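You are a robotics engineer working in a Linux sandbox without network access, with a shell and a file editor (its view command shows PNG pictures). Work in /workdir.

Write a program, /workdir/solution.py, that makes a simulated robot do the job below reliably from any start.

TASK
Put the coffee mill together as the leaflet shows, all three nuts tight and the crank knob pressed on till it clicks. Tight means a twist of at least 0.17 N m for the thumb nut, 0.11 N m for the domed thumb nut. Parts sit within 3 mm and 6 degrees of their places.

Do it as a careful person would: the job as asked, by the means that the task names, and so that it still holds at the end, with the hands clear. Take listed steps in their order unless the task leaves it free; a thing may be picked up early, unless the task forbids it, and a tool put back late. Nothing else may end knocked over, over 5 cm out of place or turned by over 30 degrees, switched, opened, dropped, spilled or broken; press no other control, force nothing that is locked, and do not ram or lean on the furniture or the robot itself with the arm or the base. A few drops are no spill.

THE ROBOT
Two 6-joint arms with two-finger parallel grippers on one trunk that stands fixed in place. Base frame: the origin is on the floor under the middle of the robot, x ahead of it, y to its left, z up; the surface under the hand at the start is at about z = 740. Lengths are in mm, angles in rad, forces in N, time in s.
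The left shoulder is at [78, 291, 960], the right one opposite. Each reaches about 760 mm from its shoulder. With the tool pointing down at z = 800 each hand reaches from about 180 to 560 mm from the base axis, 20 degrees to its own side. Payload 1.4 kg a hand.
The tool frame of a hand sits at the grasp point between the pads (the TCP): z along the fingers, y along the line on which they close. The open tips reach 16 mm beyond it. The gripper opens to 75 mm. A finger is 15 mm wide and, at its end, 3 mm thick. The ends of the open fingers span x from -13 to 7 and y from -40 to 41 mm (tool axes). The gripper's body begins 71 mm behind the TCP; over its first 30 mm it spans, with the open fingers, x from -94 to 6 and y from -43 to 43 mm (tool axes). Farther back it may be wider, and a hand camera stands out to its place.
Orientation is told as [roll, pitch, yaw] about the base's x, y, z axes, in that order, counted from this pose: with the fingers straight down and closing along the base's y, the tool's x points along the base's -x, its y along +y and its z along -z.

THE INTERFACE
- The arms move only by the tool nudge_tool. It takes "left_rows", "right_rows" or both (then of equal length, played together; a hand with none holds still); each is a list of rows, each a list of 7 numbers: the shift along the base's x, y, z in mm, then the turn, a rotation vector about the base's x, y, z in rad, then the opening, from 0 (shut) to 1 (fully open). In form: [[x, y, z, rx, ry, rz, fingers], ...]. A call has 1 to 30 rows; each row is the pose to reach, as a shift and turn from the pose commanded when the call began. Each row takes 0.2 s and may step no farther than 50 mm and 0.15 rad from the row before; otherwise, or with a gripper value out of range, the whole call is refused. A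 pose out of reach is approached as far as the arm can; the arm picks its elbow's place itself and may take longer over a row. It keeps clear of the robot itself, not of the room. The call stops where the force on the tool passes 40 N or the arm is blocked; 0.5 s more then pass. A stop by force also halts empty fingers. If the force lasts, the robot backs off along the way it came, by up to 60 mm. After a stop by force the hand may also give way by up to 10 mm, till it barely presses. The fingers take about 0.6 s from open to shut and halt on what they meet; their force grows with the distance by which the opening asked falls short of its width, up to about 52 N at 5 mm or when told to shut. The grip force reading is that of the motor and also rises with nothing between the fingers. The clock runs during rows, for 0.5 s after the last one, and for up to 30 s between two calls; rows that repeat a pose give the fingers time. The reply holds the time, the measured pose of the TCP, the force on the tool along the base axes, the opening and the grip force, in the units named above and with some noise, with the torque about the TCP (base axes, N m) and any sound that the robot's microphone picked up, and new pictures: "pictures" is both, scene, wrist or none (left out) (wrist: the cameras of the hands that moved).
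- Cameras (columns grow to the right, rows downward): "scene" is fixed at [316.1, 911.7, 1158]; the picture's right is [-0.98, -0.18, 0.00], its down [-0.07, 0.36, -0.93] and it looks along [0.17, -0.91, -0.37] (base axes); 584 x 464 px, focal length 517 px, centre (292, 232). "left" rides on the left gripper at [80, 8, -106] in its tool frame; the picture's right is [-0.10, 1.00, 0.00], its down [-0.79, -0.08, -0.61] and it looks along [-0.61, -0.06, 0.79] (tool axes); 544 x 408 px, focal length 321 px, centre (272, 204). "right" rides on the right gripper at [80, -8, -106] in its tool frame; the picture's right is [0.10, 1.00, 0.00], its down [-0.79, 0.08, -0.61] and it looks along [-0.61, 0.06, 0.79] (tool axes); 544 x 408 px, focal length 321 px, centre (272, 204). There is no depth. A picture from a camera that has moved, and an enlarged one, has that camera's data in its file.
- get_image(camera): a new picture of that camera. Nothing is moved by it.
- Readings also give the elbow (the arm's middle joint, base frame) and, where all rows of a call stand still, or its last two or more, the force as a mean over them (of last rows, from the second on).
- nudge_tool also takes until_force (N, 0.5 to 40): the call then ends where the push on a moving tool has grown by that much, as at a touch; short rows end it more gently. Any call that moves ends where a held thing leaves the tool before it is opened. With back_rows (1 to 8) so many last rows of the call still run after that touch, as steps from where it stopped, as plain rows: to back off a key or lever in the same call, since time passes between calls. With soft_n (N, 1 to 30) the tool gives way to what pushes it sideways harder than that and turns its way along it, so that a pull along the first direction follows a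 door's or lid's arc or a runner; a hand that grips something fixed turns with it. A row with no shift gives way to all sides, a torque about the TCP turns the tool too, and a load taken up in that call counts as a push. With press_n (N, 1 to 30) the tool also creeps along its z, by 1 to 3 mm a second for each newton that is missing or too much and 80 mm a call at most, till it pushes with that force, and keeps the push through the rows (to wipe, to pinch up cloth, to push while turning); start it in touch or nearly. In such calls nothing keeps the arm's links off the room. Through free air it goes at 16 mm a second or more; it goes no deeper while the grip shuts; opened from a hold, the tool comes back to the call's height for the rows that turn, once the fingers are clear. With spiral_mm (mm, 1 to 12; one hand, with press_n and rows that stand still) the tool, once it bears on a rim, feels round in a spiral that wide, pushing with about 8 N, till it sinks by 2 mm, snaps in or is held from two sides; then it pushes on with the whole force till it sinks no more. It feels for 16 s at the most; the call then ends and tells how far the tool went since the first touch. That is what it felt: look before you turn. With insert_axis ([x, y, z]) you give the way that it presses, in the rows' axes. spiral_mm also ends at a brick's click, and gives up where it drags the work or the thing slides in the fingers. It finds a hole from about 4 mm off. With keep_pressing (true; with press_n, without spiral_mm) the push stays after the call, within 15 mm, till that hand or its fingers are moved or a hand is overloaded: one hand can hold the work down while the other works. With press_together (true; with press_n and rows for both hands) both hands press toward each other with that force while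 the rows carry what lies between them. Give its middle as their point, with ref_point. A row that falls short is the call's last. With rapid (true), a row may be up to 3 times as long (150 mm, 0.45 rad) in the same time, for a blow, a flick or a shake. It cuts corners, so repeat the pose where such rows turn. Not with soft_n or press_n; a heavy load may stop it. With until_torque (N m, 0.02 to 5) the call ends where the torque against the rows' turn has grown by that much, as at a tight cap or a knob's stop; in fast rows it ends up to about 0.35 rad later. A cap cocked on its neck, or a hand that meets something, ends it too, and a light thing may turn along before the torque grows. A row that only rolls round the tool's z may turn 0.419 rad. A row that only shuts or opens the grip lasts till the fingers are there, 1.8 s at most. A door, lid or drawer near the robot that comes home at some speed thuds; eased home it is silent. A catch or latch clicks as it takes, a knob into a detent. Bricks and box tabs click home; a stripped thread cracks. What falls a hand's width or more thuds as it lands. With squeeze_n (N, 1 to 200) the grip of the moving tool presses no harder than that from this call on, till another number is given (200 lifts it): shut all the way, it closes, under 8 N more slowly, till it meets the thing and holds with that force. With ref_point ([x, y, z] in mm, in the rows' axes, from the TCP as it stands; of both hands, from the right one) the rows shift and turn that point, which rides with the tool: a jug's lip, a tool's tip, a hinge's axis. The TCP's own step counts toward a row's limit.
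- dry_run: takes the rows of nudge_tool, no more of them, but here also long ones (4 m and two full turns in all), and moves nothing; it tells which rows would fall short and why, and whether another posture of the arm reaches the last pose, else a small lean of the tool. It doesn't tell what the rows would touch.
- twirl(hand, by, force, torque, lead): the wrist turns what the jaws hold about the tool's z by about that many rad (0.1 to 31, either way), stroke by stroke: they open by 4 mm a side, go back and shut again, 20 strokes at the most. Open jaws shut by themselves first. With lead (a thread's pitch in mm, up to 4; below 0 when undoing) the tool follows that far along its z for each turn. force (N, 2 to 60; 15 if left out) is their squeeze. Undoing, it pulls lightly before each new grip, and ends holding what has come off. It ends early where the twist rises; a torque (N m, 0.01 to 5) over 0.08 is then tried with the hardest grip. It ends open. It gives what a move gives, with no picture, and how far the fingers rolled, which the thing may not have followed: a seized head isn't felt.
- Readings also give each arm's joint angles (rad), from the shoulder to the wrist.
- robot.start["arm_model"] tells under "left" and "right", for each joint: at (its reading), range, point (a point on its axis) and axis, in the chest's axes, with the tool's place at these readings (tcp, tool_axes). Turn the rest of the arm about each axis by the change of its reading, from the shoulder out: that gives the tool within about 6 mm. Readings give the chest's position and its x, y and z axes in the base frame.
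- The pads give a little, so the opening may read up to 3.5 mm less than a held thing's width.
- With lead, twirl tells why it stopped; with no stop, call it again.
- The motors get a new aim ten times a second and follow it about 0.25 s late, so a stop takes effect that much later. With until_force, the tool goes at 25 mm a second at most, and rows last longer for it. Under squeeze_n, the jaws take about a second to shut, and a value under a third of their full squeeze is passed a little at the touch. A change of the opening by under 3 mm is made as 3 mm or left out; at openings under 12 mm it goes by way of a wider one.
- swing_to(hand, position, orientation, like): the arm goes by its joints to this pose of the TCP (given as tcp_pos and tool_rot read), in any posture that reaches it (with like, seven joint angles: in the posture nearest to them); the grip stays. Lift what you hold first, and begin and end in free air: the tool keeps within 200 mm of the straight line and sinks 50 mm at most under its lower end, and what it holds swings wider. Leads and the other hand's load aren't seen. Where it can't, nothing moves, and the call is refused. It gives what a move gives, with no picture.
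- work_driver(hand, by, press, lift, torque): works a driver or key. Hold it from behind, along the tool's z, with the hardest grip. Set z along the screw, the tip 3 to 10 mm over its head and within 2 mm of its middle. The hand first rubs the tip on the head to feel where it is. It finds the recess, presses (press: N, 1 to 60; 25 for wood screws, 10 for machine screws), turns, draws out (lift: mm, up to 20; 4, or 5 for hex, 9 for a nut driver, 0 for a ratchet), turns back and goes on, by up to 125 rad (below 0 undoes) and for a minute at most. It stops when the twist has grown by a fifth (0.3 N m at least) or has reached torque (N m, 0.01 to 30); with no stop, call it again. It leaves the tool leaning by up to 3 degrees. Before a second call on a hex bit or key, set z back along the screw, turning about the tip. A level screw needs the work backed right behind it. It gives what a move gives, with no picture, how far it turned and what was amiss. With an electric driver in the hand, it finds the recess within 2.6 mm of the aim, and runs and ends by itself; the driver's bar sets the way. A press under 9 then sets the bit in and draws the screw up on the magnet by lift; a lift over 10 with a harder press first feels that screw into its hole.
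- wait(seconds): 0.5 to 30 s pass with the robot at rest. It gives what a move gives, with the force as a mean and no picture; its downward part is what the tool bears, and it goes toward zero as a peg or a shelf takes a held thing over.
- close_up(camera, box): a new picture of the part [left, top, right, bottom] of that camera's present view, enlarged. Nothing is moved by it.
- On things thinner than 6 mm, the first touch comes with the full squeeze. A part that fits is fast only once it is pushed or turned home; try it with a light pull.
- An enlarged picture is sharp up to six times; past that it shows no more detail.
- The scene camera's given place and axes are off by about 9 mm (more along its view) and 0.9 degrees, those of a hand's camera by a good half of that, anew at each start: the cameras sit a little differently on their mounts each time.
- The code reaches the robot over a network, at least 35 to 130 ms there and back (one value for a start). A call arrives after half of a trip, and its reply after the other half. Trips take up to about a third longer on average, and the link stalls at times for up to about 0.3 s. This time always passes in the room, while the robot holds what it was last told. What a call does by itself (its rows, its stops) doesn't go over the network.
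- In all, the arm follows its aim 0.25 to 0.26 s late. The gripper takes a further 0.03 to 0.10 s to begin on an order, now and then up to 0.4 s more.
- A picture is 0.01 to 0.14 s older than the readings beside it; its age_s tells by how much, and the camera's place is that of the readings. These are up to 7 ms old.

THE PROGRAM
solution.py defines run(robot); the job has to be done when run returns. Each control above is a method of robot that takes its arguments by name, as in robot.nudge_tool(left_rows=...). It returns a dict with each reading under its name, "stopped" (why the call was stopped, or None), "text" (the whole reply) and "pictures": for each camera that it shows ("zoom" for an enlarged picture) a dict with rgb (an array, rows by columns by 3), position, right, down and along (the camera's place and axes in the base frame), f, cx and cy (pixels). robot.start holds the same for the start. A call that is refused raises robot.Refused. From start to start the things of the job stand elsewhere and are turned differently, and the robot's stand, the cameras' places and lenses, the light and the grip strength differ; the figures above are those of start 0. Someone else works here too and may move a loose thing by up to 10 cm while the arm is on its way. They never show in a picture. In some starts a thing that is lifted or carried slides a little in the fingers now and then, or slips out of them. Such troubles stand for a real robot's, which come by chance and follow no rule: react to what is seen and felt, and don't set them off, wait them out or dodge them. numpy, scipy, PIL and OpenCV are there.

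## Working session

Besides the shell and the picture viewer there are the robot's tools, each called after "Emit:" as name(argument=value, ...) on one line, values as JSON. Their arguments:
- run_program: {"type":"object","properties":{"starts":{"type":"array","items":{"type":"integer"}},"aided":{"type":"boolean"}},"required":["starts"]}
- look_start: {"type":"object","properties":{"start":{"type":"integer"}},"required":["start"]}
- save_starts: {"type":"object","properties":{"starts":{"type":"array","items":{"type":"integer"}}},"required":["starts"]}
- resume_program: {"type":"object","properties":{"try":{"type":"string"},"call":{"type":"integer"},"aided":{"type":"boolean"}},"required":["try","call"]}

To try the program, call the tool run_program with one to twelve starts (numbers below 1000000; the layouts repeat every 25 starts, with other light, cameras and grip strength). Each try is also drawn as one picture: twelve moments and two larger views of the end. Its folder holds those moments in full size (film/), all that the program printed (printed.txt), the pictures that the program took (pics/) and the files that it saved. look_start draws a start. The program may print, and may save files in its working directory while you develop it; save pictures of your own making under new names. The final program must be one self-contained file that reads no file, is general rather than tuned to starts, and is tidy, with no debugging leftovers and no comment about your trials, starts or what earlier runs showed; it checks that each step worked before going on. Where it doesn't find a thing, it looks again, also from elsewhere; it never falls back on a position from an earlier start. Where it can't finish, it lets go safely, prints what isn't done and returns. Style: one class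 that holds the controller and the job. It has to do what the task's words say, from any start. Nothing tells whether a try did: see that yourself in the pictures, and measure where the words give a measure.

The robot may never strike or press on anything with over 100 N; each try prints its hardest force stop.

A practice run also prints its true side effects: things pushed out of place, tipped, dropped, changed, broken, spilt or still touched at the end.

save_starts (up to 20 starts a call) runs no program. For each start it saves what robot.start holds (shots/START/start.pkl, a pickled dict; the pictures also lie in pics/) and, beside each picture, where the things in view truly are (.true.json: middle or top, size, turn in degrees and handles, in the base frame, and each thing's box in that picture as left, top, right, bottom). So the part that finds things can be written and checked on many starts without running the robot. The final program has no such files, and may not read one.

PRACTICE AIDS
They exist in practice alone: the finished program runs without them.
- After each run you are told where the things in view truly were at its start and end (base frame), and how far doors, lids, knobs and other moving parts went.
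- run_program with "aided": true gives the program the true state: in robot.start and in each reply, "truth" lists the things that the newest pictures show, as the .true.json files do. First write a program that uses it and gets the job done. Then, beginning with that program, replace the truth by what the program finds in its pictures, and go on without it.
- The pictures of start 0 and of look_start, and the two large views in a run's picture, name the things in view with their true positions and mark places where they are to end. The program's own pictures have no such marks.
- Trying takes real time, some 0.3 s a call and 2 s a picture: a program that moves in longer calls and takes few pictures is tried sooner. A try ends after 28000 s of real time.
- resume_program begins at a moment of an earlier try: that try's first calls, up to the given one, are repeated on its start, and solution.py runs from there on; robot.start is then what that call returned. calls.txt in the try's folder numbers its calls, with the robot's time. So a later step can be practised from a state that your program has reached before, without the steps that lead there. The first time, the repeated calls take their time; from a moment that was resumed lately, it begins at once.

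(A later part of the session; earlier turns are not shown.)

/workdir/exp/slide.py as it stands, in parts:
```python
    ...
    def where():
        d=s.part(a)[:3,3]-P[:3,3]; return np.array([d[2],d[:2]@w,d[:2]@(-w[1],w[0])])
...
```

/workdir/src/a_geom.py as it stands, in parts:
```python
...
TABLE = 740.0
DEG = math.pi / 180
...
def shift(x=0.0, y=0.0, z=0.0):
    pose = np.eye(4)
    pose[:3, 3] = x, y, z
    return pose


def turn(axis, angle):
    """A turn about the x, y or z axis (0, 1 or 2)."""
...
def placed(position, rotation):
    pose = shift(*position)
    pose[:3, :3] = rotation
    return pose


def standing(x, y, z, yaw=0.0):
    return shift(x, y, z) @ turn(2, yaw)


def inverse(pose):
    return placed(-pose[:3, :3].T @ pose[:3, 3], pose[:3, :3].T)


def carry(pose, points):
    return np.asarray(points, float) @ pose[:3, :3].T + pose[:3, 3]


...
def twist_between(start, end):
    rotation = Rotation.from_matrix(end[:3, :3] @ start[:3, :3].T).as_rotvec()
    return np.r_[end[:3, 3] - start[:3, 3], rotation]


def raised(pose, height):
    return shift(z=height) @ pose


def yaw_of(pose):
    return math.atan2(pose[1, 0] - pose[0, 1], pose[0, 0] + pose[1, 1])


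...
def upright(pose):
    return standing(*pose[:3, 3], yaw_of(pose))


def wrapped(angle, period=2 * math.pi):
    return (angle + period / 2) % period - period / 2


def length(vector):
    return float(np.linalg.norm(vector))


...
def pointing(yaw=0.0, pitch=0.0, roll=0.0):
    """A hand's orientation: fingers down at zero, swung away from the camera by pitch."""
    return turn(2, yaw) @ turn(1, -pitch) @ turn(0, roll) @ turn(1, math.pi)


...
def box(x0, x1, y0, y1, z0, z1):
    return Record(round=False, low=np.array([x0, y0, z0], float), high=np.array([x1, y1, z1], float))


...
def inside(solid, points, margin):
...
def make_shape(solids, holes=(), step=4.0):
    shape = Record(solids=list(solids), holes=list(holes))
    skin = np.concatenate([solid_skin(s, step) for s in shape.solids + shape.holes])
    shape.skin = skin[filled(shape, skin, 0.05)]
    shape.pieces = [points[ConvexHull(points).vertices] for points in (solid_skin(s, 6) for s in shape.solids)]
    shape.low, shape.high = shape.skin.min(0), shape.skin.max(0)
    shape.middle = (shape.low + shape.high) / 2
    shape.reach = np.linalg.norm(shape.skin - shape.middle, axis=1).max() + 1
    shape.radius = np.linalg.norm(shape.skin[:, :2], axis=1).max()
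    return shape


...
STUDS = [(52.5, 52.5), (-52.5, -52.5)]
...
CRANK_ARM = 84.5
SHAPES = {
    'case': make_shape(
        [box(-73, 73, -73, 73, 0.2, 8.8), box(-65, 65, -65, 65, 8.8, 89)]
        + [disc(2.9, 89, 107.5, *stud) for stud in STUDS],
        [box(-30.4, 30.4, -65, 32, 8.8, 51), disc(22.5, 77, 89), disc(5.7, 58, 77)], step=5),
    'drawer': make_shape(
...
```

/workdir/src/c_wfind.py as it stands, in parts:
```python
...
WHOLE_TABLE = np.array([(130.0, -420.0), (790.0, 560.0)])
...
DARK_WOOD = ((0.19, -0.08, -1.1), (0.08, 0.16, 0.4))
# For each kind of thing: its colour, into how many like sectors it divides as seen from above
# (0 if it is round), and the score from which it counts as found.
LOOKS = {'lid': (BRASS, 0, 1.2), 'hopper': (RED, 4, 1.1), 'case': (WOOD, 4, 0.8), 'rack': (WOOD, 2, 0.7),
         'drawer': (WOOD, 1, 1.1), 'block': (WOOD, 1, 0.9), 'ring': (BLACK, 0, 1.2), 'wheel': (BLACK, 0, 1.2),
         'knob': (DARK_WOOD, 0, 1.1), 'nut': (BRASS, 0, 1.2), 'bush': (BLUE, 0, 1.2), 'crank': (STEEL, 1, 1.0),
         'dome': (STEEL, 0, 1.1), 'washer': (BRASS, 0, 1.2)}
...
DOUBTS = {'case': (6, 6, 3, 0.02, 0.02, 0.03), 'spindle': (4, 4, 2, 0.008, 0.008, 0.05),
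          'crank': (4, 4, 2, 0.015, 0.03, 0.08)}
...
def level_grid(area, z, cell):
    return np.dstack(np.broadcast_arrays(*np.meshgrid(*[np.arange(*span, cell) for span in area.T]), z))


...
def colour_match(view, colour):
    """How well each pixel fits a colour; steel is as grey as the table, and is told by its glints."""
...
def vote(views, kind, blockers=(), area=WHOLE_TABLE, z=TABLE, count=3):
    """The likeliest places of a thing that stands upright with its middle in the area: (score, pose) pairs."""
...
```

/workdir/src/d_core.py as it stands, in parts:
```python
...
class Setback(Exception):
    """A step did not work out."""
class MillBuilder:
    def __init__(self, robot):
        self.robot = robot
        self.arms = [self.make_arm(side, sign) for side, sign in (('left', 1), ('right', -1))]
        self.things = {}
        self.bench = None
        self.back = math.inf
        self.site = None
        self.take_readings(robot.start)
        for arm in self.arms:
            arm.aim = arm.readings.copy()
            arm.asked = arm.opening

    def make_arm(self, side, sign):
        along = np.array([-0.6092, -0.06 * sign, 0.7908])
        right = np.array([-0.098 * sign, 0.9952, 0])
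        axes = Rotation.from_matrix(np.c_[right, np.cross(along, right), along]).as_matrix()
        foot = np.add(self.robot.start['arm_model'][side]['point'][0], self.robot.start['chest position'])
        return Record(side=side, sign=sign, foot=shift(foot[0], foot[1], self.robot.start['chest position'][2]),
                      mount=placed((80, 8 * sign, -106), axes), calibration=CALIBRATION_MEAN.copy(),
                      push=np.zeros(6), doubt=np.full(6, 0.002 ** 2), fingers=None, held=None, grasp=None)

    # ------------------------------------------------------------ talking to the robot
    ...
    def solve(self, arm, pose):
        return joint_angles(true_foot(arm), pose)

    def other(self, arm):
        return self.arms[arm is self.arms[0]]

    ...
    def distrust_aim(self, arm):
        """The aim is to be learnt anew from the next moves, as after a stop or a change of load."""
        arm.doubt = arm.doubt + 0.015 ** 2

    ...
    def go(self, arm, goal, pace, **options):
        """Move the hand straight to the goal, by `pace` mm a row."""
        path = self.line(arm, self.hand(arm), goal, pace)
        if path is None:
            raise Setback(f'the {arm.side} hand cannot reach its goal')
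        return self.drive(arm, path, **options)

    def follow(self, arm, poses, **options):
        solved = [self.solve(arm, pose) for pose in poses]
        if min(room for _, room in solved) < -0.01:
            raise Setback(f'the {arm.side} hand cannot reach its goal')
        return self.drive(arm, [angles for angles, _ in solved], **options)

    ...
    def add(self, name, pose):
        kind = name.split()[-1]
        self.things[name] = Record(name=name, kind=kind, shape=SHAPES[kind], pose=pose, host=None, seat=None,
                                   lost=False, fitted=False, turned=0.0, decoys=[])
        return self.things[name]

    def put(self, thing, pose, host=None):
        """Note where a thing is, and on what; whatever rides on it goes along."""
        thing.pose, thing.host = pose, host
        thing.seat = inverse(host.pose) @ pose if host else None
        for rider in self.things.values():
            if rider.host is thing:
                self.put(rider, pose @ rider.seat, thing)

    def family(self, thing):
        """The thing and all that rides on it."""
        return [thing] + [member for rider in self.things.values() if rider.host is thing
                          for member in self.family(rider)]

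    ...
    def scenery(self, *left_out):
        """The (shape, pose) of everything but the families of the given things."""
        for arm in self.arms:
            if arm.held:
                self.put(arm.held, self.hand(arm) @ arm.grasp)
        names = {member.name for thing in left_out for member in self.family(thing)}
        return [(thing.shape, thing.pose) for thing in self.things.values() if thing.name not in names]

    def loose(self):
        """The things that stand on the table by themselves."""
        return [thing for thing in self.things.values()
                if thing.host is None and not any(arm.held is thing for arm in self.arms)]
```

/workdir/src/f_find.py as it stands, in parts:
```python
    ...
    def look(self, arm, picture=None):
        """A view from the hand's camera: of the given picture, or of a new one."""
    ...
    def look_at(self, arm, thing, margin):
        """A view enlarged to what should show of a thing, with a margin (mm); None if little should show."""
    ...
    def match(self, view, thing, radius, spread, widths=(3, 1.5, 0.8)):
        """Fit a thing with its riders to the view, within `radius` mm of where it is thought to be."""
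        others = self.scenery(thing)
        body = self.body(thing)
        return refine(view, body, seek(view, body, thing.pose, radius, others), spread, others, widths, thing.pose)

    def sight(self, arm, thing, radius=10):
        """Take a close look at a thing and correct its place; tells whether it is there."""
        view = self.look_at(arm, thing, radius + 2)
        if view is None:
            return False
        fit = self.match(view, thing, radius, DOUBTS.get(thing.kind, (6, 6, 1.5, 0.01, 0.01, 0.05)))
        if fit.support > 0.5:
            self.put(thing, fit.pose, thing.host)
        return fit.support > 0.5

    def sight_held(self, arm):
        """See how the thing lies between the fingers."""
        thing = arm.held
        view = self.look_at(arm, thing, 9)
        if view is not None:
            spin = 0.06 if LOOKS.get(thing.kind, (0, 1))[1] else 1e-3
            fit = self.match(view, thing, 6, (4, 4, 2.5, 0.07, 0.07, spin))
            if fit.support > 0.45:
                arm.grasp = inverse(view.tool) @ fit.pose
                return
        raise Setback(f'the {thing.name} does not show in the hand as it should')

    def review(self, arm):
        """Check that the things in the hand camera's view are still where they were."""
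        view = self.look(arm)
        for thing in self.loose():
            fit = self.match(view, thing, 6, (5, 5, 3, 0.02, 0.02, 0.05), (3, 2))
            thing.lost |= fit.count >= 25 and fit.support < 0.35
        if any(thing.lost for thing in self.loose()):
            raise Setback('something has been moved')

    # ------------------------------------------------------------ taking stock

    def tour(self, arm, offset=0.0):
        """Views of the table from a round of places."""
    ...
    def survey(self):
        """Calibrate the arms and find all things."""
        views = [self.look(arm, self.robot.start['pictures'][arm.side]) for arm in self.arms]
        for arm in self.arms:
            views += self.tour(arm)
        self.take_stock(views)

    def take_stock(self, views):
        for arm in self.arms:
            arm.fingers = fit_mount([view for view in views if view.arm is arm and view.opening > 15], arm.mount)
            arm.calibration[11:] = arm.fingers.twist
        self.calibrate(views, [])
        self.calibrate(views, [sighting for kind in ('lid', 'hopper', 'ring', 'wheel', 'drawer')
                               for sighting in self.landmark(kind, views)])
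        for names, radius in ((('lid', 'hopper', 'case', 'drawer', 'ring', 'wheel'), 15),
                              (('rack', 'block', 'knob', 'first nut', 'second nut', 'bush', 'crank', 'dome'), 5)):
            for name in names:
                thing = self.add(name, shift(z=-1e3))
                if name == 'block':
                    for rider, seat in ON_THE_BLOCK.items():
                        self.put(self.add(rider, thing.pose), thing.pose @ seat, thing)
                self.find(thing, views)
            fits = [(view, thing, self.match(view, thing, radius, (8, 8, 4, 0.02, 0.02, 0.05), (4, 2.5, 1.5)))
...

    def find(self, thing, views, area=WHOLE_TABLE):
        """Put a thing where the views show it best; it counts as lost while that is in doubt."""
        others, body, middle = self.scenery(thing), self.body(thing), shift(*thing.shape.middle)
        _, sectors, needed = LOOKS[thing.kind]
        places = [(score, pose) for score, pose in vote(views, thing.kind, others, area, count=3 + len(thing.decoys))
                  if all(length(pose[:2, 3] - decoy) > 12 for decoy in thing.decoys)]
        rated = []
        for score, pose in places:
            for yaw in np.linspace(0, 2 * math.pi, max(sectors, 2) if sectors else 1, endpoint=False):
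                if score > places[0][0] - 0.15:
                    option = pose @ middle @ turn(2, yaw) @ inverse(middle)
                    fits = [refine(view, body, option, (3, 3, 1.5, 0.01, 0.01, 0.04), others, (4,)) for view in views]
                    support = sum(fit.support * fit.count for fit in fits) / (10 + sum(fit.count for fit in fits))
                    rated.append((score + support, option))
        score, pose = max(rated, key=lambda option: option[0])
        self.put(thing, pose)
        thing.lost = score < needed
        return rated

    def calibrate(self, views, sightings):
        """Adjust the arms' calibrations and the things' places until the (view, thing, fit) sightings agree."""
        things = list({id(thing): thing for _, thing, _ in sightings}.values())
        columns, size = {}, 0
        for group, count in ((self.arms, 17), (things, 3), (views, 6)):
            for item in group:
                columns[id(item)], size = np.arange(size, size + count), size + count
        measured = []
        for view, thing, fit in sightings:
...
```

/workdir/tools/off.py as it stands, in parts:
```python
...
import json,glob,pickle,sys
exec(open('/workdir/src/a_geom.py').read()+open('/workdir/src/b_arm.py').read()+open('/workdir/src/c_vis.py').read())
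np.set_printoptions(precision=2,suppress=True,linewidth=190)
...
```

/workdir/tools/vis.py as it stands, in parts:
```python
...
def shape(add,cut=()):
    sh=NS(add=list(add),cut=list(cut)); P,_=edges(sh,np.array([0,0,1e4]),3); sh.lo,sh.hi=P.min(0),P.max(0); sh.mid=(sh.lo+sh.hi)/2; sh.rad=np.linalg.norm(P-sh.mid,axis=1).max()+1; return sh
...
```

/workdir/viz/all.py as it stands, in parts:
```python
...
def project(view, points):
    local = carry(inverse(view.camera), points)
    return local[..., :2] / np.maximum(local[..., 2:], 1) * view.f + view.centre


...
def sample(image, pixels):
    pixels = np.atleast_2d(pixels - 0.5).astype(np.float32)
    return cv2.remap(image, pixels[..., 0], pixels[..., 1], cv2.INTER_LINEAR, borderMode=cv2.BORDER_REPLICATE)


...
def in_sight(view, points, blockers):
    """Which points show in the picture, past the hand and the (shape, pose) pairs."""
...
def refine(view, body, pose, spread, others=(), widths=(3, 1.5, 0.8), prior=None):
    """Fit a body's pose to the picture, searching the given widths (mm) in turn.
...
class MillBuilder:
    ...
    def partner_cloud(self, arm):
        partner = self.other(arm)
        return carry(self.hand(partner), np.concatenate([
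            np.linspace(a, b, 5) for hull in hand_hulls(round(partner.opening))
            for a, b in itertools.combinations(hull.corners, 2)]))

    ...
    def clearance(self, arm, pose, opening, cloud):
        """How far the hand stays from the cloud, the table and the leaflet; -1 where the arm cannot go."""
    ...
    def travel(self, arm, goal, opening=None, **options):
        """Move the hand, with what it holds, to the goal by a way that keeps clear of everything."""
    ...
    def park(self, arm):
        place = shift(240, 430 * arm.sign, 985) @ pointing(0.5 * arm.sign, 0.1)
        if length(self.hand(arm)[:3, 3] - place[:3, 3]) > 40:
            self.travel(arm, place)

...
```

```bash
cd /workdir; cp -r src old/src_ctx6
cat > src/c_xgrip.py <<'E'


# ---------------------------------------------------------------- holding and fitting

def pinch(offset, tip, yaw=0.0, pitch=0.0):
    """The hand's pose, in a thing's frame, with its fingertips on both sides of the point (0, offset, tip)."""
    back = np.interp(pitch / DEG, [10, 30, 45], [7, 2.5, 0])
    return standing(0, offset, tip, yaw) @ shift(-back) @ pointing(0, pitch) @ shift(-8, 0, -15.5)


PITCH_HANDICAPS = {0: 1.5, 13: 0, 25: 2, 35: 7, 45: 11}


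def grip_rule(width, tip, offset=0.0, bearings=range(0, 180, 15)):
    """How a thing is held: its width between the pads, and the grasps that may be used."""
    choices = list(itertools.product(PITCH_HANDICAPS, bearings, (0, math.pi)))
    return Record(width=width, tip=tip, pitches=np.array([pitch for pitch, _, _ in choices]),
                  handicaps=np.array([PITCH_HANDICAPS[pitch] for pitch, _, _ in choices]),
                  grasps=[turn(2, bearing * DEG) @ pinch(offset, tip, flip, pitch * DEG)
                          for pitch, bearing, flip in choices])


GRIPS = {'case': grip_rule(43, 81, 43.5, range(0, 360, 90)), 'drawer': grip_rule(7, 34, -36.5, [0]),
         'ring': grip_rule(44, 14), 'spindle': grip_rule(10, 64), 'hopper': grip_rule(5, 31, 36.6, range(0, 360, 15)),
         'nut': grip_rule(22, 13), 'lid': grip_rule(22, 11.5), 'bush': grip_rule(18, 2.5), 'wheel': grip_rule(36, 2),
         'crank': grip_rule(22, 2.5, 0, [0]), 'washer': grip_rule(20, -4, 0, [90]), 'dome': grip_rule(24, 3),
         'knob': grip_rule(31, 14)}


def fitting(host, seat, mouth, turns=24, tilt=0, rest=None, over=None, torque=None):
    """Where a part belongs on the case, and the heights at which it meets its host, is let go and is carried in.

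    It fits in so many turns about its axis; one with little play is set on at a tilt (degrees).
    """
    return Record(host=host, seat=shift(*seat), mouth=mouth - seat[2], rest=(rest or seat[2]) - seat[2],
                  over=(over or mouth) - seat[2], turns=np.linspace(0, 2 * math.pi, turns, endpoint=False),
                  tilt=tilt * DEG, torque=torque)


# In the leaflet's order.  The torques are as the wrist reads them, its own friction included.
FITTINGS = {
    'case': fitting(None, (0, 0, 0), 0),
    'drawer': fitting('case', (0, -32, 9), 9, turns=1),
    'ring': fitting('case', (0, 0, 78), 90),
    'spindle': fitting('case', (0, 0, 60), 102, turns=4),
    'hopper': fitting('case', (0, 0, 90), 108, turns=2, tilt=8, over=185),
    'first nut': fitting('case', (*STUDS[0], 94), 108, tilt=10, rest=100, torque=0.32),
    'second nut': fitting('case', (*STUDS[1], 94), 108, tilt=10, rest=100, torque=0.32),
    'lid': fitting('spindle', (0, 0, 124), 190),
    'bush': fitting('spindle', (0, 0, 146), 190),
    'wheel': fitting('spindle', (0, 0, 156), 190),
    'crank': fitting('spindle', (0, 0, 164), 190, turns=1, tilt=10),
    'washer': fitting('spindle', (0, 0, 174), 190, tilt=10, rest=178.5),
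    'dome': fitting('spindle', (0, 0, 177.5), 190, tilt=10, rest=184, torque=0.28),
    'knob': fitting('crank', (CRANK_ARM, 0, 170), 185),
}
HOVER = 22
THREAD_TURNS = 6.2
# The drawer's way in: it starts this far out, and the fingers that hold it can follow it this far.
DRAWER_START, DRAWER_END = shift(0, -109, 1.2), shift(0, -28, 1.2)
# Poses of the shut fingers on the drawer's knob, leaning away from the case.
DRAWER_PUSHES = [shift(0, -64, 21) @ turn(0, lean * DEG) @ pinch(0, 0, flip, pitch * DEG)
                 for lean in (20, 35) for pitch in (0, 15, 30) for flip in (0, math.pi)]
# Poses of a level hand at the crank's end: with a finger on each side, and with one above and one below.
CRANK_CAGES = [standing(0, 0, 6, math.pi + side * DEG) @ pointing(0, pitch * DEG) @ shift(-1, 0, -3)
               for pitch in (84, 76, 68) for side in (0, -15, 15, -30, 30)]
KNOB_PINCHES = [standing(1, 0, 20, math.pi + side * DEG) @ pointing(0, 84 * DEG) @ turn(2, roll) @ shift(-1, 0, -12)
                for side in (0, -15, 15, -30, 30, -45, 45, -60, 60) for roll in (-math.pi / 2, math.pi / 2)]
# What has to be free round the case while the drawer goes in, and while the mill is built.
DOCK_ZONE = [box(-91, 91, -91, 91, -1e3, 1e3), box(-48, 48, -215, 0, -1e3, 1e3)]
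SITE_ZONE = [box(-103, 103, -103, 103, -1e3, 1e3), box(-40, 40, -130, 0, -1e3, 1e3)]


def in_zone(zone, pose, points, margin=0.0):
    local = carry(inverse(pose), points)
    return np.any([inside(solid, local, margin) for solid in zone], axis=0)


def lift_from(pose):
    """The poses that a thing passes when it is taken from here or set down here."""
    return [raised(pose, 50), raised(pose, 5)]


def ways_in(name, site):
    """For each turn in which a part fits, the poses that it passes on its way on to a case at the site."""
    rule = FITTINGS[name]
    passed = ([raised(DRAWER_START, 45), DRAWER_START, DRAWER_END] if name == 'drawer'
              else [shift(z=rule.over + HOVER + 5), shift(z=rule.rest + 5)])
    return [[site @ rule.seat @ turn(2, spin) @ pose for pose in passed] for spin in rule.turns]


def crank_end(pose):
    return standing(*carry(pose, (CRANK_ARM, 0, 0)), yaw_of(pose))
E
cat > src/g_carry.py <<'E'

    # ------------------------------------------------------------ choosing grasps and places

    def ease(self, arm, pose, opening, cloud):
        """How well a pose of the hand suits the arm and keeps off the cloud; -inf if it will not do."""
        angles, room = self.solve(arm, pose)
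        gap = self.clearance(arm, pose, opening, cloud) if room > 0.07 else -1
        return min(gap, 12) + 20 * min(room, 0.3) - abs(angles[5]) if gap >= 4 else -math.inf

    def judge(self, thing, cloud):
        """A function that rates, for a list of the thing's poses, each arm with each grasp."""
        rule, known = GRIPS[thing.kind], {}

        def worst(arm, grasp, poses):
            least = math.inf
            for pose in poses:
                hand = pose @ grasp
                key = arm.side, (hand.round(2) + 0.0).tobytes()
                if key not in known:
                    known[key] = self.ease(arm, hand, rule.width + 16, cloud)
                least = min(least, known[key])
                if least == -math.inf:
                    break
            return least

        return lambda poses: np.array([[worst(arm, grasp, poses) for grasp in rule.grasps]
                                       for arm in self.arms]) - rule.handicaps / 2

    def choose(self, scores):
        """The index of the best score, or None; after setbacks, good scores take turns."""
        scores = np.asarray(scores)
        scores = scores + self.dice.normal(size=scores.shape) * min(self.setbacks, 2)
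        return np.unravel_index(scores.argmax(), scores.shape) if scores.max() > -math.inf else None

    def foreseen(self, name, site):
        """Points on all that will be about when a part is due, if the case stands at the site by then."""
        earlier = [self.things[other] for other in list(FITTINGS)[:list(FITTINGS).index(name)]]
        return np.concatenate([self.cloud(self.things[name], *earlier)]
                              + [carry(site @ FITTINGS[other.name].seat, other.shape.skin) for other in earlier])

    def prospects(self, thing, site):
        """The ratings for taking a part when it is due, and for fitting it in each of its turns."""
        judge = self.judge(thing, self.foreseen(thing.name, site))
        return judge(lift_from(upright(thing.pose))), np.array([judge(way) for way in ways_in(thing.name, site)])

    def site_for(self, thing):
        """Where the case will stand when the part is due."""
        return self.sites.get('dock' if thing.name == 'drawer' else 'site', upright(self.things['case'].pose))

    def free_spots(self, thing):
        """Places on the table for a thing's middle, out of the case's way: the handiest first."""
        radius = np.linalg.norm((thing.shape.skin - thing.shape.middle)[:, :2], axis=1).max()
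        spots = level_grid(WHOLE_TABLE, TABLE, 12).reshape(-1, 3)
        spots = spots[self.on_bench(spots) > 0.6 * radius]
        for name, zone in (('dock', DOCK_ZONE), ('site', SITE_ZONE)):
            if name in self.sites and not (name == 'dock' and thing.name == 'drawer'):
                spots = spots[~in_zone(zone, self.sites[name], spots, radius + 4)]
        gaps = cKDTree(self.cloud(thing)[:, :2]).query(spots[:, :2])[0] - radius
        reach = np.linalg.norm((spots - self.arms[0].foot[:3, 3])[:, :2], axis=1)
        costs = (np.maximum(reach - 400, 0) + 0.3 * np.linalg.norm(spots - thing.pose[:3, 3], axis=1)
                 - 4 * np.minimum(gaps, 45))
        kept = []
        for index in np.argsort(costs):
            if gaps[index] > 17 and all(length(spots[index] - spot) > 30 for spot in kept):
                kept.append(spots[index])
        return kept

    def on_bench(self, points):
        """How far inside the stretch of table that the parts were found on the points lie."""
        return -(points[:, :2] @ self.bench[:, :2].T + self.bench[:, 2]).max(1)

    def easiest(self, arm, ways, opening, cloud):
        """The index of the best of several ways, each a list of hand poses; early ones are preferred."""
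        index = self.choose([min(self.ease(arm, pose, opening, cloud) for pose in way) - 0.25 * rank
                             for rank, way in enumerate(ways)])
        return index and index[0]

    # ------------------------------------------------------------ carrying

    def holding(self, arm, pose):
        """The hand's pose that puts the held thing at this one."""
        return pose @ inverse(arm.grasp)

    def withdraw(self, arm):
        """Leave a tight place by the way that was noted on going in."""
        if arm.retreat is not None:
            retreat, arm.retreat = arm.retreat, None
            self.go(arm, retreat, 8)

    def grips(self, arm, thing):
        width = GRIPS[thing.kind].width
        return max(1.5, width - 6) < arm.opening < width + 4

    def pick(self, arm, thing, grasp):
        self.park(self.other(arm))
        planned = upright(thing.pose)
        self.travel(arm, raised(planned @ grasp, 45), GRIPS[thing.kind].width + 16)
        self.review(arm)
        self.locate(arm, thing, recheck=thing.kind in ('hopper', 'crank') and thing.host is None)
        pose = upright(thing.pose)
        if abs(wrapped(yaw_of(pose) - yaw_of(planned))) > 0.3:
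            raise Setback(f'the {thing.name} lies the other way round')
        goal = raised(pose @ grasp, 0 if thing.host else max(0.0, 0.5 - GRIPS[thing.kind].tip))
        arm.retreat = raised(goal, 45)
        self.go(arm, raised(goal, 20), 8)
        self.go(arm, goal, 4)
        self.grip(arm, 0, squeeze_n=200)
        if not self.grips(arm, thing):
            self.grip(arm, GRIPS[thing.kind].width + 16)
            raise Setback(f'the fingers missed the {thing.name}')
        arm.held, arm.grasp, arm.origin = thing, inverse(self.hand(arm)) @ pose, (pose, thing.host)
        if thing.kind in ('case', 'hopper', 'drawer'):
            self.distrust_aim(arm)
        self.withdraw(arm)
        self.sight_held(arm)

    def let_go(self, arm, pose, host=None):
        """Open the fingers on a thing that now stands at this pose, and lift the hand off it."""
        thing, arm.held, arm.retreat = arm.held, None, raised(self.hand(arm), 45)
        self.put(thing, pose, host)
        self.grip(arm, GRIPS[thing.kind].width + 14)
        if thing.kind in ('case', 'hopper', 'drawer'):
            self.distrust_aim(arm)
        self.withdraw(arm)

    def set_down(self, arm, pose, host=None):
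        thing = arm.held
        self.travel(arm, self.holding(arm, raised(pose, 40)))
        self.sight_held(arm)
        arm.retreat = self.hand(arm)
        self.go(arm, self.holding(arm, raised(pose, 8)), 8)
        self.go(arm, self.holding(arm, raised(pose, -14 if thing.kind == 'case' else -2)), 3, touching=True)
        self.let_go(arm, pose, host)
        self.locate(arm, thing)

    def relay(self, thing):
        """Stand a part on a free spot from which it can be fitted with a steep hand."""
        rule, site = GRIPS[thing.kind], self.site_for(thing)
        now, later = self.judge(thing, self.cloud(thing)), self.judge(thing, self.foreseen(thing.name, site))
        taking = now(lift_from(upright(thing.pose)))
        onward = np.where(rule.pitches <= 25, np.max([later(way) for way in ways_in(thing.name, site)], 0), -math.inf)
        options = []
        for spot in self.free_spots(thing):
            if any(scores.max() > -math.inf and length((spot - arm.foot[:3, 3])[:2]) < 600
                   for arm, scores in zip(self.arms, taking)):
                poses = [standing(*spot, yaw) @ shift(*-thing.shape.middle[:2]) for yaw in FITTINGS['case'].turns]
                seconds = [(later(lift_from(pose)) + onward).max() for pose in poses]
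                scores = np.array([now(lift_from(pose)) + taking + second if second > -math.inf else taking + second
                                   for pose, second in zip(poses, seconds)])
                index = self.choose(scores)
                if index:
                    options.append((scores[index] - 1.5 * len(options), poses[index[0]], *index[1:]))
                    if len(options) == 4:
                        break
        if not options:
            raise Setback(f'there is no free spot for the {thing.name}')
        _, pose, side, grasp = max(options, key=lambda option: option[0])
        self.pick(self.arms[side], thing, rule.grasps[grasp])
        self.set_down(self.arms[side], pose)

    def fetch(self, thing):
        """Pick a part up so that it can be fitted; returns the arm and the part's turn on its seat."""
        rule = GRIPS[thing.kind]
        for relayed in (False, True):
            taking, giving = self.prospects(thing, upright(self.things['case'].pose))
            scores = taking + giving
            if relayed or thing.host or self.setbacks % 2 or scores[..., rule.pitches <= 25].max() > -math.inf:
                index = self.choose(scores)
                if index:
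                    self.pick(self.arms[index[1]], thing, rule.grasps[index[2]])
                    return self.arms[index[1]], FITTINGS[thing.name].turns[index[0]]
            if relayed or thing.host:
                raise Setback(f'neither hand can take the {thing.name} to its seat')
            self.relay(thing)

    # ------------------------------------------------------------ standing the case where both hands can work

    def in_the_way(self, pose, zone):
        return [thing for thing in self.loose() if thing.name != 'case'
                and in_zone(zone, pose, carry(thing.pose, thing.shape.outline)).any()]

    def movable(self):
        """The names of the loose parts that a hand can take as things are."""
        return {thing.name for thing in self.loose() if thing.kind in GRIPS
                and self.judge(thing, self.cloud(thing))(lift_from(upright(thing.pose))).max() > -math.inf}

    def rank_places(self, places, zone, movable, cleared=()):
        """Of the (cost, pose) places, those that the case could get, by their cost with the clearing added."""
        ranked = []
        for cost, pose in places:
            if pose is self.things['case'].pose or self.on_bench(carry(pose, SHAPES['case'].outline)).min() > -15:
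                things = self.in_the_way(pose, zone)
                if zone is DOCK_ZONE:
                    things = [thing for thing in things
                              if thing.name != 'drawer' or thing in self.in_the_way(pose, zone[:1])]
                if all(thing.name in movable for thing in things):
                    cost += sum(0.7 + (thing.shape.reach / 45) ** 2 for thing in things if thing.name not in cleared)
                    ranked.append((cost + 0.3 * self.setbacks * self.dice.random(), pose))
        return [upright(pose) for _, pose in sorted(ranked, key=lambda place: place[0])]

    def case_move(self, start, goal, zone):
        """The ratings for carrying the case between two poses, once the zone at the goal is cleared."""
        case = self.things['case']
        if self.same_place(start, goal):
            return np.zeros(1)
        judge = self.judge(case, self.cloud(case, *self.in_the_way(goal, zone)))
        return judge([raised(start, 60), raised(start, 5), raised(goal, 60), raised(goal, 5)])

    def same_place(self, a, b):
        return length((a - b)[:2, 3]) < 6 and abs(wrapped(yaw_of(a) - yaw_of(b))) < 3 * DEG

    def site_serves(self, site, movable):
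        """Whether everything that cannot be stood elsewhere beforehand can be done with the case at the site."""
        end, cloud = crank_end(site @ FITTINGS['crank'].seat @ turn(1, 6 * DEG)), self.cloud(*self.parts())
        for poses, opening in ((CRANK_CAGES, 50), (KNOB_PINCHES, 70)):
            if self.easiest(self.arms[1], [[end @ pose, end @ pose @ shift(z=-50)] for pose in poses],
                            opening, cloud) is None:
                return False
        for thing in self.parts():
            if thing.name not in movable | {'case', 'drawer'} and not thing.lost:
                taking, giving = self.prospects(thing, site)
                if (taking + giving if thing.host else taking).max() == -math.inf:
                    return False
        return True

    def choose_site(self, movable):
        """A pose for the case at which the left hand reaches the spindle's top and the right hand the crank."""
        case = self.things['case']

        def strain(pose):
            left, right = (length((pose - arm.foot)[:2, 3]) for arm in self.arms)
            return max((left - 370) / 40, (right - 525) / 40, abs(wrapped(yaw_of(pose) + 102 * DEG)) / 0.42, 0)

        poses = [standing(x, y, TABLE, yaw * DEG) for x in range(330, 451, 12) for y in range(50, 201, 12)
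                 for yaw in range(-122, -81, 8)]
        places = [(strain(pose) ** 2 + (pose is not case.pose), pose) for pose in poses + [case.pose]
                  if strain(pose) < 1]
        refused = []
        for site in self.rank_places(places, SITE_ZONE, movable):
            if all(length(twist_between(site, other) * (1, 1, 1, 0, 0, 120)) > 20 for other in refused):
                reachable = self.things['drawer'].host is None or self.case_move(
                    upright(case.pose), site, SITE_ZONE).max() > -math.inf
                if reachable and self.site_serves(site, movable):
                    return site
                refused.append(site)
        raise Setback('there is no place for the case that both hands reach')

    def choose_dock(self, site, movable):
        """A pose for the case, on its way to the site, at which the drawer can be put in."""
        case, drawer = self.things['case'], self.things['drawer']
        places = [(0, case.pose), (0.2, site)] + [
            (1.2 + length((x, y)) / 200, standing(*near[:2, 3] + (x, y), TABLE, yaw * DEG))
            for near in (case.pose, site) for x in range(-60, 61, 20) for y in range(-60, 61, 20)
            for yaw in range(0, 360, 15)]
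        cleared = {thing.name for thing in self.in_the_way(site, SITE_ZONE)} - {'drawer'}
        for dock in self.rank_places(places, DOCK_ZONE, movable, cleared):
            cloud = np.r_[self.cloud(case, drawer, *self.in_the_way(dock, DOCK_ZONE)), carry(dock, case.shape.skin)]
            giving = self.judge(drawer, cloud)(ways_in('drawer', dock)[0])[:, GRIPS['drawer'].pitches <= 25]
            if (giving.max() > -math.inf and self.push_for(dock @ FITTINGS['drawer'].seat, DRAWER_END, cloud)
                    and self.case_move(upright(case.pose), dock, DOCK_ZONE).max() > -math.inf
                    and self.case_move(dock, site, SITE_ZONE).max() > -math.inf):
                return dock
        raise Setback('there is no place for the case with room for the drawer')

    def stand_case(self, goal, zone, things):
        """Put the given things out of the way, and the case at the goal."""
        case = self.things['case']
        for thing in things:
            self.relay(thing)
        if not self.same_place(case.pose, goal):
            index = self.choose(self.case_move(upright(case.pose), goal, zone))
            if index is None:
                raise Setback('neither hand can carry the case')
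            self.pick(self.arms[index[0]], case, GRIPS['case'].grasps[index[1]])
            self.set_down(self.arms[index[0]], goal)

    def dock_case(self):
        movable = self.movable()
        site = self.choose_site(movable)
        dock = self.choose_dock(site, movable)
        self.sites = {'site': site, 'dock': dock}
        under = self.in_the_way(dock, DOCK_ZONE[:1])
        self.stand_case(dock, DOCK_ZONE, [thing for thing in self.in_the_way(dock, DOCK_ZONE)
                                          if thing.name != 'drawer' or thing in under])

    def settle_case(self):
        """Stand the case at its site, having moved the parts that would be under it or hard to get at."""
        movable = self.movable()
        site = self.choose_site(movable)
        self.sites = {'site': site}
        near = self.in_the_way(site, SITE_ZONE)
        self.stand_case(site, SITE_ZONE, [
            thing for thing in self.loose() if thing in near or thing.name in movable - {'case'}
            and self.judge(thing, self.foreseen(thing.name, site))(lift_from(upright(thing.pose))).max() == -math.inf])
        self.sites = {}
E
cat > src/h_fit.py <<'E'

    # ------------------------------------------------------------ the drawer

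    def put_drawer_in(self):
        """Lead one corner into the opening, lay that side against the jamb, and straighten the drawer."""
        case, drawer, seat = self.things['case'], self.things['drawer'], FITTINGS['drawer'].seat
        self.dock_case()
        arm, _ = self.fetch(drawer)

        def at(depth, aside=0.0, yaw=0.0):
            back = standing(aside, 62 + depth, 0, yaw * DEG) @ shift(y=-62)
            return self.holding(arm, case.pose @ seat @ DRAWER_START @ back)

        self.travel(arm, raised(at(0), 45))
        for side in (1, -1, 1):
            self.sight_held(arm)
            self.locate(arm, case)
            before, arm.retreat = case.pose, at(0)
            self.go(arm, at(0, -3 * side, 7 * side), 6)
            for depth, aside, yaw in ((14, -3, 7), (14, 3, 7), (15, 3, 0), (34, 1, 0)):
                self.go(arm, at(depth, aside * side, yaw * side), 2, touching=True)
            self.locate(arm, case)
            if (inverse(before) @ case.pose)[1, 3] < 6:
                arm.retreat = at(0)
                self.go(arm, at((DRAWER_END - DRAWER_START)[1, 3]), 4, touching=True)
                self.let_go(arm, case.pose @ seat @ shift(y=DRAWER_END[1, 3]), case)
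                return
            self.withdraw(arm)
        raise Setback('the drawer does not go into the case')

    def push_for(self, home, start, cloud):
        """The arm and the pose of its fingers that best push the drawer from `start` to its home, or None."""
        ways = [[raised(home @ start @ shift(y=-12) @ pose, 45), home @ start @ shift(y=-12) @ pose, home @ pose]
                for pose in DRAWER_PUSHES]
        for arm in self.arms:
            index = self.easiest(arm, ways, 0, cloud)
            if index is not None:
                return arm, DRAWER_PUSHES[index]

    def shut_drawer(self):
        case, drawer, seat = self.things['case'], self.things['drawer'], FITTINGS['drawer'].seat
        start = shift(y=min(0.0, (drawer.seat - seat)[1, 3]))
        push = self.push_for(upright(case.pose) @ seat, start, self.cloud(drawer))
        if push is None:
            raise Setback('neither hand can push the drawer')
        arm, pose = push
        self.park(self.other(arm))
        self.travel(arm, raised(case.pose @ seat @ start @ shift(y=-12) @ pose, 45), 0)
        self.locate(arm, case)
        outside = case.pose @ seat @ start @ shift(y=-12) @ pose
        arm.retreat = raised(outside, 45)
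        self.go(arm, outside, 6)
        self.go(arm, case.pose @ seat @ shift(y=6) @ pose, 2, touching=True, rest=2)
        self.put(drawer, case.pose @ seat, case)
        self.go(arm, case.pose @ seat @ shift(y=-12) @ pose, 4)
        self.withdraw(arm)
        self.locate(arm, case)
        seen = self.sight(arm, drawer, 0, (0.5, 5, 0.5, 0.003, 0.003, 0.01))
        gap = -(inverse(drawer.pose) @ seen)[1, 3] if seen is not None else -DRAWER_END[1, 3]
        if gap > 2:
            self.put(drawer, drawer.pose @ shift(y=-gap), case)
            raise Setback('the drawer is not shut')

    # ------------------------------------------------------------ setting a part on its seat

    def sight_mill(self, arm, thing):
        """The pose of the case or of a fitted part, as close looks from the case upward show it."""
        if thing.host is None:
            self.locate(arm, thing)
            return thing.pose
        self.sight_mill(arm, thing.host)
        pose = self.sight(arm, thing, 5)
        if pose is None:
            return thing.pose
        local = inverse(thing.host.pose) @ pose
        droop = np.clip(-local[2, 0], 0, 0.18) if thing.kind == 'crank' else 0.0
        self.put(thing, thing.host.pose @ standing(*thing.seat[:3, 3], yaw_of(local)) @ turn(1, droop), thing.host)
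        return pose

    def offset(self, arm, pose):
        """Where the held thing is, in the frame of a pose."""
        return (inverse(pose) @ self.hand(arm) @ arm.grasp)[:3, 3]

    def slide_on(self, arm, mouth, way, tilt):
        """Set the held part tilted on its peg, slide it till the hole catches, and stand it up; tells if it sank."""
        def at(height, along, share=1.0):
            lean = Rotation.from_rotvec(np.cross(way, (0, 0, tilt * share))).as_matrix()
            return self.holding(arm, mouth @ placed(way * along + (0, 0, height), lean))

        self.go(arm, at(10, -5), 6)
        self.go(arm, at(3, -3), 3)
        for above, height in ((3, -2), (-2, -4), (-4, -6)):
            self.follow(arm, [at((above + height) / 2, -3), at(height, -3)], touching=True)
            top = self.offset(arm, mouth)[2]
            if top > height + 1.2:
                break
        for near, far in ((-3, 5), (5, 10), (10, 15)):
            self.follow(arm, [at(height, along) for along in np.linspace(near, far, 6)[1:]], touching=True)
            place = self.offset(arm, mouth)
            if place @ way > 0.5 or place[2] < top - 1.5:
                break
        caught = place @ way + 3
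        self.follow(arm, [at(height - 2 * share, far + (caught - far) * share, 1 - share)
                          for share in np.linspace(0, 1, 8)[1:]], touching=True)
        self.follow(arm, [at(height - 2 - 2 * share, caught - 4 * share, 0) for share in (1 / 3, 2 / 3, 1)],
                    touching=True)
        return self.offset(arm, mouth)[2] < min(top, 1) - 2.5

    def enter(self, arm, mouth, trial):
        """Start the held part on its host, if need be by sliding it on; tells whether that may have worked."""
        tilt = FITTINGS[arm.held.name].tilt or (10 * DEG if trial and arm.held.kind != 'spindle' else 0)
        way = np.r_[STUDS[0][1], -STUDS[0][0], 0] if arm.held.kind == 'hopper' else inverse(arm.grasp)[:3, 1] * (1, 1, 0)
        cloud = self.cloud(arm.held)
        for sign in ((1, -1), (-1, 1))[trial % 2] if tilt else ():
            way = sign * way / length(way)
            leaning = mouth @ placed((0, 0, 0), Rotation.from_rotvec(np.cross(way, (0, 0, tilt))).as_matrix())
            if all(self.clearance(arm, self.holding(arm, raised(leaning, height)), arm.opening, cloud) > 2
                   for height in (0, 10)):
                return self.slide_on(arm, mouth, way, tilt)
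            way = sign * way
        self.go(arm, self.holding(arm, mouth @ shift(z=4)), 4)
        return True

    def lower(self, arm, goal, twist):
        """Lower the held part to the goal, circling and twisting it where it sticks; tells if it got there."""
        def height():
            return self.offset(arm, goal)[2]

        before = math.inf
        while 2 < height() < before - 2:
            before = height()
            aim = max(-2, before - 9)
            self.go(arm, self.holding(arm, goal @ shift(z=aim)), 3, touching=True)
            for radius in (2, 3.5):
                if height() > max(aim + 3.5, 2):
                    press = min(aim + 3, height() - 4)
                    self.follow(arm, [self.holding(arm, goal @ standing(
                        radius * math.cos(angle), radius * math.sin(angle), press, twist * math.sin(0.62 * angle)))
                        for angle in np.arange(12) * 1.12] + [self.holding(arm, goal @ shift(z=press))], touching=True)
        place = self.offset(arm, goal)
        return place[2] < 3.5 and length(place[:2]) < 4.5

    def fit(self, thing):
        """Fetch a part, set it on its seat, and see that it is there."""
        rule = FITTINGS[thing.name]
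        host = self.things[rule.host]
        seat = inverse(FITTINGS[rule.host].seat) @ rule.seat
        arm, spin = self.fetch(thing)
        self.travel(arm, self.holding(arm, host.pose @ seat @ standing(0, 0, rule.mouth + HOVER, spin)))
        for trial in range(5):
            self.sight_held(arm)
            goal = self.sight_mill(arm, host) @ seat @ turn(2, spin)
            arm.retreat = self.holding(arm, goal @ shift(z=rule.mouth + HOVER))
            twist = {'crank': 0.1 + 0.1 * trial, 'hopper': 0.015}.get(thing.kind, 0.0)
            if self.enter(arm, goal @ shift(z=rule.mouth), trial) and self.lower(arm, goal @ shift(z=rule.rest), twist):
                break
            self.withdraw(arm)
        else:
            raise Setback(f'the {thing.name} does not go on')
        thing.turned = 0.0
        settled = shift(z=rule.rest) if rule.torque else turn(1, 8 * DEG) if thing.kind == 'crank' else np.eye(4)
        self.let_go(arm, host.pose @ seat @ settled, host)
        self.confirm(arm, thing)

    def confirm(self, arm, thing):
        """See that a part sits on the mill."""
        self.sight_mill(arm, thing.host)
        self.sight(arm, thing, 4)

    # ------------------------------------------------------------ the nuts

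    def free_arc(self, arm, poses, opening, cloud):
        """The widest range of yaws through which the open hand can turn about the poses' axis."""
        pose = poses[0]
        swing = math.atan2(*(pose - arm.foot)[1::-1, 3]) - yaw_of(pose)
        yaws = swing + np.arange(-2.2, 2.2, 0.05)
        grasp = pinch(0, 0)
        free = [all(self.clearance(arm, pose @ turn(2, yaw) @ grasp, opening, cloud) > 3 and
                    self.solve(arm, pose @ turn(2, yaw) @ grasp)[1] > 0.1 for pose in poses) for yaw in yaws]
        runs = [[yaw for yaw, _ in run] for good, run in itertools.groupby(zip(yaws, free), lambda pair: pair[1]) if good]
        run = max(runs, key=len, default=[])
        if len(run) < 12:
            raise Setback('the hand has no room to turn')
        return run[0], run[-1]

    def tighten(self, thing):
        """Run a nut down its thread stroke by stroke, and draw it tight with the hardest grip."""
        arm, rule, grip = self.arms[0], FITTINGS[thing.name], GRIPS[thing.kind]
        opening, seat = grip.width + 12, inverse(FITTINGS[rule.host].seat) @ rule.seat

        def level(axis):
            """The place of the fingertips, which follow the nut down."""
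            return standing(*carry(axis, (0, 0, grip.tip + rule.rest * max(0, 1 - thing.turned / THREAD_TURNS))))

        def arc(start, end, press=0.0):
            return [raised(level(axis), -press) @ pinch(0, 0, yaw)
                    for yaw in np.linspace(start, end, 2 + int(abs(end - start) / 0.25))[1:]]

        if thing.kind == 'dome':
            self.take_crank(CRANK_CAGES, 50)
            self.grip(self.arms[1], 24)
        else:
            self.park(self.arms[1])
        axis = thing.host.pose @ seat
        low, high = self.free_arc(arm, [standing(*carry(axis, (0, 0, grip.tip + z))) for z in (3, 35)], opening,
                                  np.r_[self.cloud(thing), self.partner_cloud(arm)])
        self.travel(arm, raised(level(axis), 28) @ pinch(0, 0, high), opening)
        axis = self.sight_mill(arm, thing.host) @ seat
        arm.retreat = raised(level(axis), 28) @ pinch(0, 0, high)
        self.go(arm, level(axis) @ pinch(0, 0, high), 4)
        seated, limit = False, max(thing.turned + 2, THREAD_TURNS + 1.5)
        while not thing.done:
            hard = seated or thing.turned > limit
            self.grip(arm, 0, squeeze_n=200 if hard else 30)
            if not self.grips(arm, thing):
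                self.lose(thing)
                raise Setback(f'the {thing.name} is not between the fingers')
            yaw, end, enough = high, max(low, high - 0.7) if hard else low, rule.torque if hard else 0.18
            while yaw > end and (yaw == high or arm.twist < enough):
                step = min(yaw - end, 0.04 if hard else max(0.6, (THREAD_TURNS - 0.8 - thing.turned) * 2 * math.pi))
                self.follow(arm, arc(yaw, yaw - step, 1.2), touching=True, rest=3 if hard else 2, rapid=True)
                yaw, thing.turned = yaw - step - 1e-9, thing.turned + step / (2 * math.pi)
            seated, thing.done = arm.twist > 0.18, hard and arm.twist >= enough
            self.grip(arm, opening)
            if hard and not seated and thing.turned > limit:
                raise Setback(f'the {thing.name} does not draw tight')
            self.follow(arm, arc(yaw, high), rapid=True)
        self.put(thing, thing.host.pose @ seat, thing.host)
        self.withdraw(arm)
        if thing.kind == 'dome':
            self.grip(self.arms[1], 50)
            self.withdraw(self.arms[1])

    # ------------------------------------------------------------ the crank and its knob

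    def take_crank(self, poses, opening):
        """Bring the right hand's open fingers round the crank's end from the side."""
        arm, crank = self.arms[1], self.things['crank']
        end = crank_end(crank.pose)
        index = self.easiest(arm, [[end @ pose, end @ pose @ shift(z=-50)] for pose in poses], opening,
                             np.r_[self.cloud(crank), self.partner_cloud(arm)])
        if index is None:
            raise Setback('the right hand cannot reach the crank')
        self.travel(arm, end @ poses[index] @ shift(z=-50), opening)
        goal = crank_end(self.sight_mill(arm, crank)) @ poses[index]
        arm.retreat = goal @ shift(z=-50)
        self.go(arm, goal @ shift(z=-30), 8)
        self.go(arm, goal, 5)

    def crank_error(self):
        return wrapped(yaw_of(self.things['crank'].pose) - yaw_of(self.things['case'].pose))

    def press_knob(self):
        """Squeeze the knob and the crank together till they click, and point the crank as the leaflet shows."""
        left, right, knob, crank = *self.arms, self.things['knob'], self.things['crank']
        overview = raised(self.hand(left), 0)
        for _ in range(3):
            self.sight_mill(left, crank)
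            error = self.crank_error()
            if knob.done and abs(error) < 3 * DEG:
                return
            self.park(left)
            self.take_crank(KNOB_PINCHES, 70)
            for squeeze in (15, 25, 35, 200):
                knob.done |= 'snap' in (self.grip(right, 0, squeeze_n=squeeze).get('heard') or '')
                if knob.done:
                    break
            if right.opening < 30:
                self.lose(knob)
                raise Setback('the knob is not on the crank')
            if abs(error) > 1.5 * DEG:
                hub, hand = standing(*crank.pose[:3, 3]), self.hand(right)
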